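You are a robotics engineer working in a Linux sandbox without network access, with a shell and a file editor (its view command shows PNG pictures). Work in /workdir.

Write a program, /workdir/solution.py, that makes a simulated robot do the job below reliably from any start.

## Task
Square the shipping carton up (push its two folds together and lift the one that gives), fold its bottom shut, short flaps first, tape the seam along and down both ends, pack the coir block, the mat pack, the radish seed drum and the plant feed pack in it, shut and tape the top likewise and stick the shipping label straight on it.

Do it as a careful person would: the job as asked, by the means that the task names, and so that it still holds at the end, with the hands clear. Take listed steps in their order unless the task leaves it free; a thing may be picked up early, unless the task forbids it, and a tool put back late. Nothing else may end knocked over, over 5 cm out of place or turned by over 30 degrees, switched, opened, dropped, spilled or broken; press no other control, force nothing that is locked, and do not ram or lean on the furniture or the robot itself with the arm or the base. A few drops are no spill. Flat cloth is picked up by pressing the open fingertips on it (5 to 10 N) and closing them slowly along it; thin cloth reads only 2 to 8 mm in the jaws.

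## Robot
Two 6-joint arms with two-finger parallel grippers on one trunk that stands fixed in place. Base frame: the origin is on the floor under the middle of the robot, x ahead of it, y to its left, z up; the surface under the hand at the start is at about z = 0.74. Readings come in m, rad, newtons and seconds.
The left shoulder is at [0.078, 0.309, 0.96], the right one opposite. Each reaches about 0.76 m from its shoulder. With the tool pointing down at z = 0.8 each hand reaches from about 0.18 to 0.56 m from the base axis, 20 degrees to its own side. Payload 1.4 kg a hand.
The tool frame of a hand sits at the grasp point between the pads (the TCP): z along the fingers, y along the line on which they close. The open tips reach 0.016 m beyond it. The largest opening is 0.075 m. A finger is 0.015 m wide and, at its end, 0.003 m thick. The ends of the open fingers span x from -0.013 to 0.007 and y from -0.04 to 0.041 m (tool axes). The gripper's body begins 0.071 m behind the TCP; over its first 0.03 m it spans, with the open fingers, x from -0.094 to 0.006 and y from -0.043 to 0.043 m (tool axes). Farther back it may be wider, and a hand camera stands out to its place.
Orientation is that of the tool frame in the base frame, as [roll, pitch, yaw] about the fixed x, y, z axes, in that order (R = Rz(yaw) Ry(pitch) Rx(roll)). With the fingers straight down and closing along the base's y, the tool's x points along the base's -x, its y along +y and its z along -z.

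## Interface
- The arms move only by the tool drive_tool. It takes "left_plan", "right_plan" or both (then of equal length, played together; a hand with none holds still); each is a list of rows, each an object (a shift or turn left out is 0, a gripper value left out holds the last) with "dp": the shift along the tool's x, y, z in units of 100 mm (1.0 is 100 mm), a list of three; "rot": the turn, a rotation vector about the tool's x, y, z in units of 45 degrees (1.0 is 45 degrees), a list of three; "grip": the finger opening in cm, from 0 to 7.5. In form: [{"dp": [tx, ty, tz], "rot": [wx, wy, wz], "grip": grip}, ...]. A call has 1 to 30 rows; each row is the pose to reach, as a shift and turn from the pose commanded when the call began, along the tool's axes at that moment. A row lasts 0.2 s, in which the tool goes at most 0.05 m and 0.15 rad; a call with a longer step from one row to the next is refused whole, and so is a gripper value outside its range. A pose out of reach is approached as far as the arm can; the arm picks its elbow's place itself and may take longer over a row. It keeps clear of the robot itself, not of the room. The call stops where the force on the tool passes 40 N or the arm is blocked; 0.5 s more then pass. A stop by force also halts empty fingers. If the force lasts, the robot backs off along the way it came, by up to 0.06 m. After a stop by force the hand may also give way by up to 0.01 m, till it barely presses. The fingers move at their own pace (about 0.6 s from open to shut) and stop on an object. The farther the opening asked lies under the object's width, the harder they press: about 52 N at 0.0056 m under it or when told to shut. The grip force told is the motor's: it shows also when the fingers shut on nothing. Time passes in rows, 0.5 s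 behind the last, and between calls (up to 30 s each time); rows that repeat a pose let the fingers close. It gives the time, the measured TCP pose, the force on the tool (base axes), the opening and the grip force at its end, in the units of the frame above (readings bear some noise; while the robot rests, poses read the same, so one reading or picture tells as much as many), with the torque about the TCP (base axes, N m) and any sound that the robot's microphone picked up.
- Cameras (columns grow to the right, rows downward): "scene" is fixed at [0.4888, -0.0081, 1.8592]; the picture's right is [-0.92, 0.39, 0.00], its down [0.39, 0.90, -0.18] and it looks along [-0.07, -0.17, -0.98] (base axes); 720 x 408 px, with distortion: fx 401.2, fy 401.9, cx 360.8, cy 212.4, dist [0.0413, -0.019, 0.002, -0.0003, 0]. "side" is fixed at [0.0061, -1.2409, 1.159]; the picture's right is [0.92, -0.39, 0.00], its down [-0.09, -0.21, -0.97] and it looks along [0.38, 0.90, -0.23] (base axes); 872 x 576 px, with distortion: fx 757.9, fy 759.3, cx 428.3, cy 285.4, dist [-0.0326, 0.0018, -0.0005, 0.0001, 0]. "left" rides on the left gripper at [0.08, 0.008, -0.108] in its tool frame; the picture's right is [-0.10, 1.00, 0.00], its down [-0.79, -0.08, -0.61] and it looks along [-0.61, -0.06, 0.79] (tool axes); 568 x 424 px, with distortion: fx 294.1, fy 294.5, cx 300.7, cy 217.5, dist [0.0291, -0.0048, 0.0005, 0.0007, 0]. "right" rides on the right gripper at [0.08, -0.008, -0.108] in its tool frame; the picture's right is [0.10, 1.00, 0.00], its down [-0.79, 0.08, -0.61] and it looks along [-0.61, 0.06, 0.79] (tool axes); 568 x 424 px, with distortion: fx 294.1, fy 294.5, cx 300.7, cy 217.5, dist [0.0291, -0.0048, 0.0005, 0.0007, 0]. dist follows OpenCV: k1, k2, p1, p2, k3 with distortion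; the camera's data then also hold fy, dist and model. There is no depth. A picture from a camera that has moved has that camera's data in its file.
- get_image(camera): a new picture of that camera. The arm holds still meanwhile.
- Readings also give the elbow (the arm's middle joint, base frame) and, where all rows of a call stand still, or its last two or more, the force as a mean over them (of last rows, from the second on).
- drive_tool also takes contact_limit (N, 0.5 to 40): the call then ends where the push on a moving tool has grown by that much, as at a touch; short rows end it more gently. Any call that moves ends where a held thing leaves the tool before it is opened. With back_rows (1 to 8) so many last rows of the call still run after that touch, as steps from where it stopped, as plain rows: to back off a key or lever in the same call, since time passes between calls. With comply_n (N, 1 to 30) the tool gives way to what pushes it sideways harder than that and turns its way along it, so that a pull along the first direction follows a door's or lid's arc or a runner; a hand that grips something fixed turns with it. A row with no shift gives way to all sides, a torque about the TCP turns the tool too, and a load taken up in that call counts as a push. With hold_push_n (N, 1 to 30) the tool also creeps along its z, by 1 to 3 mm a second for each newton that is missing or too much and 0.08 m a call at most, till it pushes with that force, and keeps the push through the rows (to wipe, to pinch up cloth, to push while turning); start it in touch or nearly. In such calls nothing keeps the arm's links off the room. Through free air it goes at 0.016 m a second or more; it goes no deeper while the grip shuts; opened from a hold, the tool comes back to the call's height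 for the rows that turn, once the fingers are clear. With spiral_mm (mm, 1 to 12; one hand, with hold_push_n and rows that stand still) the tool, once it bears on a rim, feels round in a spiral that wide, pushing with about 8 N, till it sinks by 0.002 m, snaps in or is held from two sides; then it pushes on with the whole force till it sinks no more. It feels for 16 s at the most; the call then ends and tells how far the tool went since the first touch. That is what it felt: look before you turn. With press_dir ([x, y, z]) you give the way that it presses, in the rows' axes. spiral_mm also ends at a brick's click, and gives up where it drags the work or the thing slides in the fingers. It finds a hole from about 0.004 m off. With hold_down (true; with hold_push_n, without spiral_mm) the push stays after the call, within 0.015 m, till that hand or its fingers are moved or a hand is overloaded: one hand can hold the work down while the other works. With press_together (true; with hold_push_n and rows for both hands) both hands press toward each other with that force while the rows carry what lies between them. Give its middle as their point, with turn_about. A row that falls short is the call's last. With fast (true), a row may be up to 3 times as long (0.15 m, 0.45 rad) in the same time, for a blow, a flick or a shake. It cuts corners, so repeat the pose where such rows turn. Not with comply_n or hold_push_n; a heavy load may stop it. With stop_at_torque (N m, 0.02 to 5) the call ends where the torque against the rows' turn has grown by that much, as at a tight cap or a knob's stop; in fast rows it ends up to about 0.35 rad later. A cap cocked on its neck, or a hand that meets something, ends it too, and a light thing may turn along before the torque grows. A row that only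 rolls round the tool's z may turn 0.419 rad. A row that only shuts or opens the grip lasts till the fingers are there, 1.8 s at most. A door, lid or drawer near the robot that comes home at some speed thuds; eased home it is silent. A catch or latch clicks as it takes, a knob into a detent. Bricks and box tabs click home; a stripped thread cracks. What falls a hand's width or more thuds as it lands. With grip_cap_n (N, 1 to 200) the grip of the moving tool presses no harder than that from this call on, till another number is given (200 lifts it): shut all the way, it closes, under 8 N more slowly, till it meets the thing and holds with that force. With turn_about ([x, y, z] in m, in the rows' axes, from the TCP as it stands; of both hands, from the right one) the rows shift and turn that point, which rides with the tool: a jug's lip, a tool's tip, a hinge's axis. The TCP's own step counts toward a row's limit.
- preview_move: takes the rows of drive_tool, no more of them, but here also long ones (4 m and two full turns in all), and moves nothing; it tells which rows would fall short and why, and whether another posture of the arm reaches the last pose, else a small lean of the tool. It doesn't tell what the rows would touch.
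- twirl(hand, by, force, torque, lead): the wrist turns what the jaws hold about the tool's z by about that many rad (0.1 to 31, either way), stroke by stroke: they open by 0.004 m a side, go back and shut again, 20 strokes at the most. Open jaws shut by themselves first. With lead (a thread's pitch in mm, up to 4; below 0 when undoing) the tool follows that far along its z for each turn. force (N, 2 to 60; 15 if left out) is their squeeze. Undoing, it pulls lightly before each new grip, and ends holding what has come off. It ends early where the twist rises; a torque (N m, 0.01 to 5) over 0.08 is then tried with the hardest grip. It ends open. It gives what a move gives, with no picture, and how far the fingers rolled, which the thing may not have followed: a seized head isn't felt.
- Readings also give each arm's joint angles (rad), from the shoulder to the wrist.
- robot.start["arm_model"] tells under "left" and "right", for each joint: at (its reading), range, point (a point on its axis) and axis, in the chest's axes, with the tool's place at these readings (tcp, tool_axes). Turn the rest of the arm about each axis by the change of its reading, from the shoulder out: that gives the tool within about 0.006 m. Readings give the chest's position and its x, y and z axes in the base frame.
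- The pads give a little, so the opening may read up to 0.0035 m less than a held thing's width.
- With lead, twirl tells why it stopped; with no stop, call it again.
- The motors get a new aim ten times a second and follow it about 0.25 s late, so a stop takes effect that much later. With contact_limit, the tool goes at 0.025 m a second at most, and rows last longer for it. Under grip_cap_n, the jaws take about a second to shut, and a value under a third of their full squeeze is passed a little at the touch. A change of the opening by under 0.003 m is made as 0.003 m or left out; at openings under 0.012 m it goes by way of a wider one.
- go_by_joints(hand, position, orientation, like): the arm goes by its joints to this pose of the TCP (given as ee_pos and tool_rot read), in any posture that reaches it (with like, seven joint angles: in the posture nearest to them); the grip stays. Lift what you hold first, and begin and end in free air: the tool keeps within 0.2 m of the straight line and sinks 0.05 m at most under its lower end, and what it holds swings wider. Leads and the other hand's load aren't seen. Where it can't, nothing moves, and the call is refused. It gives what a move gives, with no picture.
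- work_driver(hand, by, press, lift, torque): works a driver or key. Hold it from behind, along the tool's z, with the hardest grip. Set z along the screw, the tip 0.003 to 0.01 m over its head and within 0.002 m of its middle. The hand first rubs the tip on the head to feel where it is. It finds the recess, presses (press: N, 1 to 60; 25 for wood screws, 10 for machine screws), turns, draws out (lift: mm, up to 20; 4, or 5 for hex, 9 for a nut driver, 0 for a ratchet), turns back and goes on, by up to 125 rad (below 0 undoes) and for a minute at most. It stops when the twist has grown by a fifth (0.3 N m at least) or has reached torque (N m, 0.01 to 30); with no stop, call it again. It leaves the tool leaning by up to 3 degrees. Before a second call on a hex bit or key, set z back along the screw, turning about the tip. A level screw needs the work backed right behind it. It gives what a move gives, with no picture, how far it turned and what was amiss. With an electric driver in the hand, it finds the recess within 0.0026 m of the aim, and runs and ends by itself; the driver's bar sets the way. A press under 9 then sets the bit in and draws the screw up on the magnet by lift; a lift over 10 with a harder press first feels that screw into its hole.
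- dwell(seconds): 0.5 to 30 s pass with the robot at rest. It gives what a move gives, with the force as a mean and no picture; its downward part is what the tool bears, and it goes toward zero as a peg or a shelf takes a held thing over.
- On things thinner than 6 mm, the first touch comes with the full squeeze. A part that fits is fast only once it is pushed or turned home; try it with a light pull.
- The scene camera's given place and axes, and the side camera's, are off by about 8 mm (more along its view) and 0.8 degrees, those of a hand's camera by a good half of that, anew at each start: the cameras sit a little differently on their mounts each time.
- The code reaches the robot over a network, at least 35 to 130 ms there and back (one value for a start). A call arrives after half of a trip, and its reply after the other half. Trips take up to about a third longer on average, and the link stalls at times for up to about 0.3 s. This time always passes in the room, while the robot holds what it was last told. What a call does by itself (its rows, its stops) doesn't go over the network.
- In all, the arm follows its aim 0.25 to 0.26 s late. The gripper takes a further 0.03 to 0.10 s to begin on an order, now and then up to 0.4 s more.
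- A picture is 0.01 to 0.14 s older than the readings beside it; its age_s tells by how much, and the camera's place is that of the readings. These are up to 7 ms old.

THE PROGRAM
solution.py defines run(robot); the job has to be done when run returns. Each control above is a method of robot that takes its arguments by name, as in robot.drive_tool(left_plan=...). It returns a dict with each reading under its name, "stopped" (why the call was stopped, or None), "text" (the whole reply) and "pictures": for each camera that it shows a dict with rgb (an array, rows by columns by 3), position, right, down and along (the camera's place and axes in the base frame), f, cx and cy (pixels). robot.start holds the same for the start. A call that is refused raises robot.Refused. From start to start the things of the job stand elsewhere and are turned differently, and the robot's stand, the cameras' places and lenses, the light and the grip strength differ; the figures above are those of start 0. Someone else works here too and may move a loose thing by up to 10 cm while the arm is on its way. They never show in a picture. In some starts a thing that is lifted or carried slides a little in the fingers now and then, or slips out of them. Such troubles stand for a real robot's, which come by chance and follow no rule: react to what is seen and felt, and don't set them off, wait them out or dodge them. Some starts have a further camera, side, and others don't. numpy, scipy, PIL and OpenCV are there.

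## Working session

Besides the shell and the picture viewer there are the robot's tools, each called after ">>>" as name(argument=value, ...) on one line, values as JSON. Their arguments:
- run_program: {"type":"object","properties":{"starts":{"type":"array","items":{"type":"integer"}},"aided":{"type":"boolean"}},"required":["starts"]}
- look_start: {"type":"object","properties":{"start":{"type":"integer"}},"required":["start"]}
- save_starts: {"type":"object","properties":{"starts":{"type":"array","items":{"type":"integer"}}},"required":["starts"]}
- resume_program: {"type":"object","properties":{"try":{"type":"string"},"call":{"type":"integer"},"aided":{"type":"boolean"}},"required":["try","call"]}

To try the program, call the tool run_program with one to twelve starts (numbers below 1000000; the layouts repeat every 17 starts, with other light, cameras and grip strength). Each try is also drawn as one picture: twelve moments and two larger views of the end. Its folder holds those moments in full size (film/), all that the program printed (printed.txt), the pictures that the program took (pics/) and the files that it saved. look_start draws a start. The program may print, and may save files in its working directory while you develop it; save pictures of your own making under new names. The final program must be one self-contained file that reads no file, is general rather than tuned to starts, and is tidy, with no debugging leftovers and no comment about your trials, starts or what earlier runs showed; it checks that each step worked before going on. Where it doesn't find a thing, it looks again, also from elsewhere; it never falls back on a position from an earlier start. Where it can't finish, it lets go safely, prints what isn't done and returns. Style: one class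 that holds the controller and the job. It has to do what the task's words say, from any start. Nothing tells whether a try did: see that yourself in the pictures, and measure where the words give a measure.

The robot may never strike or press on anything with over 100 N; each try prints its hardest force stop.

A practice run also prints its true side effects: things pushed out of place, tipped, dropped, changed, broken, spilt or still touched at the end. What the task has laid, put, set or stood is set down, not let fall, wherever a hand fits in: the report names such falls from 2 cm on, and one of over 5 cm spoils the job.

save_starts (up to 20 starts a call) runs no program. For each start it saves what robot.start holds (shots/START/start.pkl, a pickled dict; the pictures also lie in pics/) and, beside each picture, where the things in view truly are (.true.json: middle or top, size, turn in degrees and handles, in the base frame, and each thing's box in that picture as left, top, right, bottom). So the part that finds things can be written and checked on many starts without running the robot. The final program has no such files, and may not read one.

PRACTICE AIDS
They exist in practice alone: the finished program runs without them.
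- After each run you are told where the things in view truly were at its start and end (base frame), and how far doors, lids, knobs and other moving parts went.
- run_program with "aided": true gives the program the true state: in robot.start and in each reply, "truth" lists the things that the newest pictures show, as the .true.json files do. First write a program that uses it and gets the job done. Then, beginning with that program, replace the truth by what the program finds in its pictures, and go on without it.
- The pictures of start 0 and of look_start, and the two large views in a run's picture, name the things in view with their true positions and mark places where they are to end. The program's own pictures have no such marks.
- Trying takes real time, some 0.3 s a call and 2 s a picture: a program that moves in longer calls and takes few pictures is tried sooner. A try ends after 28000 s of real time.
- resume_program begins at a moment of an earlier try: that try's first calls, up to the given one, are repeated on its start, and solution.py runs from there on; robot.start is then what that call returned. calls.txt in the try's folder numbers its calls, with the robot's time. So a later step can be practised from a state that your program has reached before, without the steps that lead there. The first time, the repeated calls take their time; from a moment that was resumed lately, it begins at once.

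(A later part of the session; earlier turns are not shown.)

```bash
cd /workdir && python3 - <<'E'
from ed import *
sub('(last / 35) ** 2','(last / 18 - 1) ** 2')
sub('work.yaw + turn / 9 - yaw','work.yaw + turn / 9 * abs(carton.R[2, 1]) - yaw')
sub('range(10, 31, 5)))','range(10, 31, 4)))')
E
export OMP_NUM_THREADS=1 OPENBLAS_NUM_THREADS=1; sed -i 's/; s.plan_squaring(); p=s.plan_parking()//; s/,round(s.zones\[.squaring.\].cost,1),end=. .); go.*/)/' b.py; (timeout 500 python3 -u b.py 0,1,2,4,6,8,9,13 > /tmp/a1 2>&1 & timeout 500 python3 -u b.py 15,16,28,32,35 > /tmp/a2 2>&1; wait); cat /tmp/a1 /tmp/a2 | head -30 | cut -c1-150
```

```text
   work [0.41, -0.03] -19.0 2.586 0.125 0.006 0.009 {'c': (0.006, 88, '410,-30,792'), 'r': 'lr tumble:1460', 'a': 'lr fold_pair:1499', 'g': 'rl guide_
0 129 s [ 0.41 -0.03] -19.0 2.6 125,6,9 lr tumble:1460
   work [0.425, -0.03] -24.0 1.077 0.112 0.018 0.009 {'c': (0.018, 88, '425,-30,866'), 'r': 'lr tumble:1462', 'a': 'lr fold_pair:1499'}
1 1 s [ 0.425 -0.03 ] -24.0 1.1 112,18,9 lr tumble:1462
   work [0.425, -0.06] -27.0 0.924 0.122 0.018 0.009 {'c': (0.042, 88, '425,-60,860'), 'r': 'lr tumble:1465', 'a': 'lr fold_pair:1499', 'g': 'rl guide
2 11 s [ 0.425 -0.06 ] -27.0 0.9 122,18,9 lr tumble:1465
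   work [0.44, 0.03] -17.0 1.42 0.095 0.015 0.009 {'c': (0.027, 88, '440,30,864'), 'r': 'lr tumble:1465', 'a': 'lr fold_pair:1499', 'g': 'lr tumble:14
4 70 s [0.44 0.03] -17.0 1.4 95,15,9 lr tumble:1465
   work [0.44, 0.0] -17.0 2.187 0.092 0.009 0.009 {'c': (0.014, 88, '440,0,874'), 'r': 'rl guide_gun:1652', 'a': 'lr fold_pair:1499', 'g': 'lr tumble:
6 133 s [0.44 0.  ] -17.0 2.2 92,9,9 rl guide_gun:1652
   work [0.44, 0.06] -22.0 1.035 0.143 0.012 0.009 {'c': (0.077, 88, '440,60,876'), 'r': 'lr tumble:1465', 'a': 'lr fold_pair:1499', 'g': 'rl guide_gu
8 81 s [0.44 0.06] -22.0 1.0 143,12,9 lr tumble:1465
   work [0.44, 0.0] -27.0 1.435 0.1 0.013 0.009 {'c': (0.013, 88, '440,0,873'), 'r': 'lr tumble:1465', 'a': 'lr fold_pair:1499'}
9 39 s [0.44 0.  ] -27.0 1.4 100,13,9 lr tumble:1465
   work [0.44, -0.03] -24.0 0.871 0.127 0.016 0.009 {'c': (0.14, 88, '440,-30,871'), 'r': 'r tumble:1457', 'a': 'lr fold_pair:1499', 'g': 'lr tumble:1
13 5 s [ 0.44 -0.03] -24.0 0.9 127,16,9 r tumble:1457
   work [0.44, -0.03] -29.0 0.966 0.119 0.017 0.009 {'c': (0.017, 88, '440,-30,872'), 'r': 'lr tumble:1465', 'a': 'lr fold_pair:1499'}
15 16 s [ 0.44 -0.03] -29.0 1.0 119,17,9 lr tumble:1465
   work [0.425, -0.03] -24.0 1.413 0.099 0.013 0.009 {'c': (0.115, 88, '425,-30,864'), 'r': 'r tumble:1457', 'a': 'lr fold_pair:1499', 'g': 'lr tumble
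16 1 s [ 0.425 -0.03 ] -24.0 1.4 99,13,9 r tumble:1457
   work [0.44, -0.03] -24.0 1.447 0.138 0.01 0.009 {'c': (0.051, 88, '441,-29,892'), 'r': 'lr tumble:1462', 'a': 'lr fold_pair:1499', 'g': 'l tumble:1
28 5 s [ 0.44 -0.03] -24.0 1.4 138,10,9 lr tumble:1462
   work [0.44, -0.15] -41.0 3.526 0.04 0.013 0.009 {'c': (0.048, 88, '440,-150,869'), 'r': 'lr tumble:1465', 'a': 'lr fold_pair:1499', 'g': 'lr tumble
32 129 s [ 0.44 -0.15] -41.0 3.5 40,13,9 lr tumble:1465
   work [0.44, -0.18] -36.0 10.401 -0.02 0.003 0.01 {'c': (0.006, 88, '440,-180,796'), 'r': 'lr tumble:1465', 'a': 'lr fold_pair:1499', 'g': 'rl guide
35 138 s [ 0.44 -0.18] -36.0 10.4 -20,3,10 lr tumble:1465
```

```bash
cd /workdir && python3 - <<'E'
from ed import *
put('tumble','''    def tumble(self, work, turn=90, twist=0):
        """Squeezes the carton between its long walls and sets it at the work's spot, turned about the line between the hands.

        Two fingertips of the right hand drive it, the left hand is the pivot. They hold only if they stand nearly square on the card.
        """
        carton, parts = self.things["carton"], vec(0, 0, 0, 0.22, 0.5, 0.78, 1, 1, 1)
        yaw, late = wrap(heading(carton.R[:, 2]) - 45, 180) - 45, vec(0, 0, 0, 0.04, 0.12, 0.3, 0.6, 1, 1)
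        frames = rot(Z, yaw + parts * ((TUMBLE_YAW + 160 * work.spot[1] if turn else work.yaw) - yaw))
        turned, across = frames @ rot(Y, parts * turn) @ frames[0].T @ carton.R, frames[..., 1]
        points = np.vstack([lattice(plate) for plate in carton_plates(carton).values()])
        lows = (turned @ points.T)[:, 2].min(1) - vec(0, 0, *[0.02] * 5, -0.002, -0.002)
        middles = np.c_[carton.p[:2] + parts[:, None] * (work.spot - carton.p[:2]), self.table_z - lows]
        axles, reach = middles + 0.012 * turned[..., 1], (WIDTH / 2 + CARD + TIP_RADIUS + vec(0.025, *[0] * 7, 0.025)[:, None]) * across
        limits = {"ignore": ("carton", "arm"), "ample": 0.025, "spare": 0.25}
        start, first, last = (a[:, None] for a in grid(range(50, 91, 5), range(6, 27, 2), range(10, 31, 4)))
        R = frames @ rot(Y, start + parts * turn) @ rot(X, twist - 90) @ rot(Y, first + (last - first) * late)
        drive = self.rate("right", axles - reach - R @ TIP, R, 0.075, ((first / 14) ** 5 + (last / 18 - 1) ** 2)[:, 0], **limits)[0]
        way, tilt, roll, dip = (a[:, None] for a in grid(range(-90, -40, 10), range(40, 90, 10), range(0, 360, 15), (0, 15)))
        R = leaning(way, tilt - dip * late, roll)
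        effort, R = (4 * R[:, 0, 1, 1]) ** 2 + (3 * R[:, 0, 1, 0] + 0.6) ** 2 + dip[:, 0] / 60, frames @ R
        pivot = self.rate("left", axles + reach - R @ TIP, R, 0.0, effort, **limits)[0]
        log('turn', start[drive.index], first[drive.index], last[drive.index], drive.room, drive.gap, -across[0] @ pivot.ways[0].R, dip[pivot.index], pivot.room, pivot.gap)

        def ways(begin, end, force=0.0):
            return {hand: [Way(way.p, way.R, grip, -force * out) for way, out in zip(plan.ways, SIDE[hand] * across)][begin:end]
                    for hand, plan, grip in (("left", pivot, 0.0), ("right", drive, 0.075))}

        self.travel(**{hand: way for hand, (way,) in ways(0, 1).items()})
        self.confirm("carton", *SIDE)
        self.settle(*SIDE)
        for speed, *stage in (0.04, 1, 2, 12), (0.08, 2, 5, 12), (0.08, 5, 7, 12), (0.05, 7, 8, 12), (0.04, 7, 8), (0.06, 8, 9):
            self.move(speed, **ways(*stage))
        self.note("carton", *[changed(carton, p=p + 0.002 * Z, R=R) for p, R in zip(middles[1:-1], turned[1:-1])])
''')
E
cat > c.py <<'E'
from off import *
s0=full(1); s0.things['feeder'].p[1]+=1; s0.things['leaflet'].p[0]+=1
for y in (.06,0,-.06,-.12,-.18):
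  o=f'{y}: '
  for TUMBLE_YAW in (-22,-17,-12,-7):
    s=copy(s0); s.things={k:s0.things[k] for k in ('feeder','leaflet')}; w=Record(spot=vec(.435,y),yaw=np.clip(-21+100*y,-39,-22))
    s.things['carton']=Record(kind='carton',angle=88,flaps={(k,-1):90 for k in WALLS},p=vec(*w.spot,s.table_z+HEIGHT/2+FLAP),R=rot(Z,w.yaw)@rot(X,-90))
    s.rehearsal=Record(room=1,gap=1,apart=1,balls=[],boxes=[],carton=None); A=[]; log=lambda *a:A.append(a)
    s.tumble(w); s.tumble(w); o+=' | '+' '.join(f'{a[2][0]}/{a[3][0]} r{a[4]:.2f}' for a in A)+f' {s.rehearsal.room:.2f}'
  print(o)
E
python3 c.py | head
```

```text
Traceback (most recent call last):
  File "/workdir/c.py", line 9, in <module>
    s.tumble(w); s.tumble(w); o+=' | '+' '.join(f'{a[2][0]}/{a[3][0]} r{a[4]:.2f}' for a in A)+f' {s.rehearsal.room:.2f}'
    ~~~~~~~~^^^
  File "/workdir/lib.py", line 1436, in tumble
    frames = rot(Z, yaw + parts * ((TUMBLE_YAW + 160 * work.spot[1] if turn else work.yaw) - yaw))
                                    ^^^^^^^^^^
NameError: name 'TUMBLE_YAW' is not defined
```

```bash
cd /workdir && sed -i '1a import off' c.py && sed -i 's/for TUMBLE_YAW in/for off.TUMBLE_YAW in/; s/; log=lambda/; off.log=lambda/' c.py && python3 c.py 2>&1 | head
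```

```text
0.06:  | 12/10 r0.21 10/22 r0.15 0.15 | 12/10 r0.15 10/22 r0.18 0.15 | 12/18 r0.10 8/26 r0.18 0.10 | 14/18 r0.11 6/22 r0.12 0.11
0:  | 12/14 r0.21 14/18 r0.17 0.17 | 10/10 r0.15 12/22 r0.16 0.15 | 12/26 r0.11 10/22 r0.15 0.11 | 14/22 r0.13 10/26 r0.18 0.13
-0.06:  | 12/18 r0.17 14/26 r0.08 0.08 | 12/14 r0.12 14/26 r0.14 0.12 | 12/22 r0.11 12/22 r0.12 0.11 | 12/22 r0.10 12/26 r0.17 0.10
-0.12:  | 12/18 r0.14 18/26 r0.03 0.03 | 12/14 r0.11 12/26 r0.05 0.05 | 12/18 r0.09 12/30 r0.10 0.09 | 12/22 r0.09 12/30 r0.17 0.09
Traceback (most recent call last):
  File "/workdir/c.py", line 10, in <module>
    s.tumble(w); s.tumble(w); o+=' | '+' '.join(f'{a[2][0]}/{a[3][0]} r{a[4]:.2f}' for a in A)+f' {s.rehearsal.room:.2f}'
                 ~~~~~~~~^^^
  File "/workdir/lib.py", line 1445, in tumble
    drive = self.rate("right", axles - reach - R @ TIP, R, 0.075, ((first / 14) ** 5 + (last / 18 - 1) ** 2)[:, 0], **limits)[0]
```

```bash
cd /workdir && python3 - <<'E'
from ed import *
sub('parts[:, None] * (work.spot - carton.p[:2]), self.table_z - lows]','parts[:, None] * (work.spot + (DX, 0) - carton.p[:2]), self.table_z - lows]')
E
cat > c.py <<'E'
from off import *
import off
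s0=full(1); s0.things['feeder'].p[1]+=1; s0.things['leaflet'].p[0]+=1
for y,off.DX in ((0,.02),(-.06,.02),(-.06,.04),(-.12,.04),(-.12,.07),(-.18,.04),(-.18,.07),(-.18,.1)):
  o=f'{y} {off.DX}: '
  for off.TUMBLE_YAW in (-22,-17,-12,-7):
    s=copy(s0); s.things={k:s0.things[k] for k in ('feeder','leaflet')}; w=Record(spot=vec(.435,y),yaw=np.clip(-21+100*y,-39,-22))
    s.things['carton']=Record(kind='carton',angle=88,flaps={(k,-1):90 for k in WALLS},p=vec(*w.spot,s.table_z+HEIGHT/2+FLAP),R=rot(Z,w.yaw)@rot(X,-90))
    s.rehearsal=Record(room=1,gap=1,apart=1,balls=[],boxes=[],carton=None); A=[]; off.log=lambda *a:A.append(a)
    with suppress(Trouble): s.tumble(w); s.tumble(w)
    o+=' | '+' '.join(f'{a[2][0]}/{a[3][0]} r{a[4]:.2f}' for a in A)
  print(o)
for n in (0,6,32,35): s=full(n); print(n,[(k,mm(s.things[k].p[:2]),round(heading(s.things[k].R[:,0]))) for k in ('feeder','leaflet')])
E
python3 c.py 2>&1 | head -20
```

```text
0 0.02:  | 10/14 r0.18 12/18 r0.16 | 10/10 r0.15 10/22 r0.15 | 12/26 r0.11 8/22 r0.15 | 12/18 r0.09 8/26 r0.17
-0.06 0.02:  | 12/18 r0.17 14/18 r0.15 | 12/14 r0.13 12/22 r0.13 | 12/22 r0.11 12/22 r0.14 | 12/22 r0.10 10/30 r0.19
-0.06 0.04:  | 12/14 r0.18 14/22 r0.15 | 12/10 r0.18 12/26 r0.15 | 12/22 r0.11 12/22 r0.16 | 14/22 r0.13 10/26 r0.18
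-0.12 0.04:  | 12/18 r0.15 14/26 r0.08 | 10/14 r0.13 14/26 r0.15 | 10/10 r0.09 12/22 r0.12 | 12/22 r0.09 12/26 r0.17
-0.12 0.07:  | 12/18 r0.16 14/18 r0.18 | 10/14 r0.13 12/26 r0.15 | 10/10 r0.11 10/22 r0.14 | 12/22 r0.09 12/26 r0.19
-0.18 0.04:  | 10/22 r0.12 14/26 r0.04 | 10/18 r0.11 14/26 r0.09 | 10/22 r0.10 12/22 r0.09 | 10/22 r0.07 12/30 r0.17
-0.18 0.07:  | 10/22 r0.14 14/22 r0.14 | 10/14 r0.13 14/22 r0.13 | 10/10 r0.11 12/22 r0.12 | 10/18 r0.07 12/26 r0.17
-0.18 0.1:  |  | 10/18 r0.14 12/22 r0.13 | 10/10 r0.14 12/26 r0.17 | 10/22 r0.08 10/22 r0.15
0 [('feeder', '561,138', 9), ('leaflet', '711,-214', -2)]
6 [('feeder', '509,243', 9), ('leaflet', '776,-169', 14)]
32 [('feeder', '570,71', -60), ('leaflet', '630,-482', -32)]
35 [('feeder', '565,-22', -33), ('leaflet', '569,-494', -32)]
```

```bash
cd /workdir && python3 - <<'E'
from ed import *
sub('''        middles = np.c_[carton.p[:2] + parts[:, None] * (work.spot + (DX, 0) - carton.p[:2]), self.table_z - lows]''','''        spot = work.spot + turn / 90 * max(-0.4 * work.spot[1] - 0.012, 0) * frames[-1, :2, 0]
        middles = np.c_[carton.p[:2] + parts[:, None] * (spot - carton.p[:2]), self.table_z - lows]''')
sub('(TUMBLE_YAW + 160 * work.spot[1] if','(150 * work.spot[1] - 14 if')
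sub('run.room / 0.15','run.room / 0.13')
sub('for x, y, turn in choices], 1.5)','for x, y, turn in choices], 1.7)')
E
export OMP_NUM_THREADS=1 OPENBLAS_NUM_THREADS=1; cat >> b.py <<'E'
    s.things={k:s.things[k] for k in ('feeder','leaflet')}; s.things['carton']=Record(kind='carton',angle=88,flaps={(k,-1):90 for k in WALLS},p=vec(*s.work.spot,s.table_z+HEIGHT/2+FLAP),R=rot(Z,s.work.yaw)@rot(X,-90))
    s.rehearsal=Record(room=1,gap=1,apart=1,balls=[],boxes=[],carton=None); s.tumble(s.work); s.tumble(s.work)
E
(timeout 500 python3 -u b.py 0,1,4,6 > /tmp/a1 2>&1 & timeout 500 python3 -u b.py 16,32,35 > /tmp/a2 2>&1; wait); cat /tmp/a1 /tmp/a2 | grep -v "   work" | head -30 | cut -c1-150
```

```text
0 43 s [ 0.425 -0.09 ] -30.0 1.0 100,19,9 lr tumble:1461
turn [70] [12] [30] 0.1 0.04 [0.313, -0.35, 0.883] [0] 0.329 0.024
turn [65] [12] [30] 0.131 0.026 [0.5, -0.433, 0.75] [15] 0.566 0.019
1 1 s [ 0.425 -0.03 ] -24.0 0.8 113,18,9 r tumble:1457
turn [65] [12] [22] 0.113 0.051 [0.379, 0.015, 0.925] [0] 0.314 0.053
turn [60] [12] [22] 0.116 0.027 [0.33, 0.089, 0.94] [15] 0.238 0.031
4 1 s [ 0.425 -0.03 ] -24.0 1.1 98,18,9 lr tumble:1461
turn [75] [10] [10] 0.098 0.041 [0.444, -0.275, 0.853] [0] 0.254 0.025
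turn [65] [12] [22] 0.119 0.023 [-0.155, -0.188, 0.97] [15] 0.14 0.021
6 5 s [ 0.44 -0.03] -24.0 1.6 137,9,9 lr tumble:1461
turn [60] [12] [22] 0.147 0.054 [0.393, -0.257, 0.883] [15] 0.32 0.025
turn [60] [10] [22] 0.137 0.027 [0.418, -0.403, 0.814] [15] 0.514 0.015
16 1 s [ 0.425 -0.03 ] -24.0 1.1 98,18,9 lr tumble:1461
turn [75] [10] [10] 0.098 0.041 [0.379, 0.015, 0.925] [0] 0.314 0.023
turn [65] [12] [22] 0.119 0.023 [0.379, 0.015, 0.925] [15] 0.315 0.025
32 72 s [ 0.425 -0.12 ] -33.0 1.3 85,17,9 lr tumble:1461
turn [70] [12] [26] 0.085 0.029 [0.5, -0.296, 0.814] [0] 0.41 0.025
turn [60] [12] [22] 0.112 0.027 [-0.581, -0.011, 0.814] [15] 0.271 0.017
35 154 s [ 0.44 -0.18] -36.0 6.0 47,3,10 rl guide_gun:1648
turn [60] [12] [22] 0.121 0.029 [-0.581, 0.007, 0.814] [0] 0.199 0.028
turn [60] [12] [26] 0.142 0.028 [-0.677, -0.154, 0.72] [15] 0.25 0.004
```

```bash
cd /workdir && export OMP_NUM_THREADS=1 OPENBLAS_NUM_THREADS=1; ./mk - && (timeout 560 ./dry.py 9,23 > /tmp/o1 2>&1 & timeout 560 ./dry.py 10,32 > /tmp/o2 2>&1; wait); cat /tmp/o1 /tmp/o2 | cut -c1-250 | tail -12
```

```text
The carton is packed, taped and labelled.
9 431 26 steps DONE real 248 cpu 246 clock 881.1
The carton is packed, taped and labelled.
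23 438 26 steps DONE real 97 cpu 343 clock 875.6
The carton is packed, taped and labelled.
10 424 25 steps DONE real 94 cpu 94 clock 856.6
The carton is packed, taped and labelled.
32 403 23 steps DONE real 152 cpu 243 clock 828.5
```

```bash
cd /workdir && ./mk - && rm -rf old/src088 && cp -r src old/src088; du -sh runs; df -h /workdir | tail -1
```

```text
7.1G	runs
/dev/vda        252G  9.2G   72G  12% /
```

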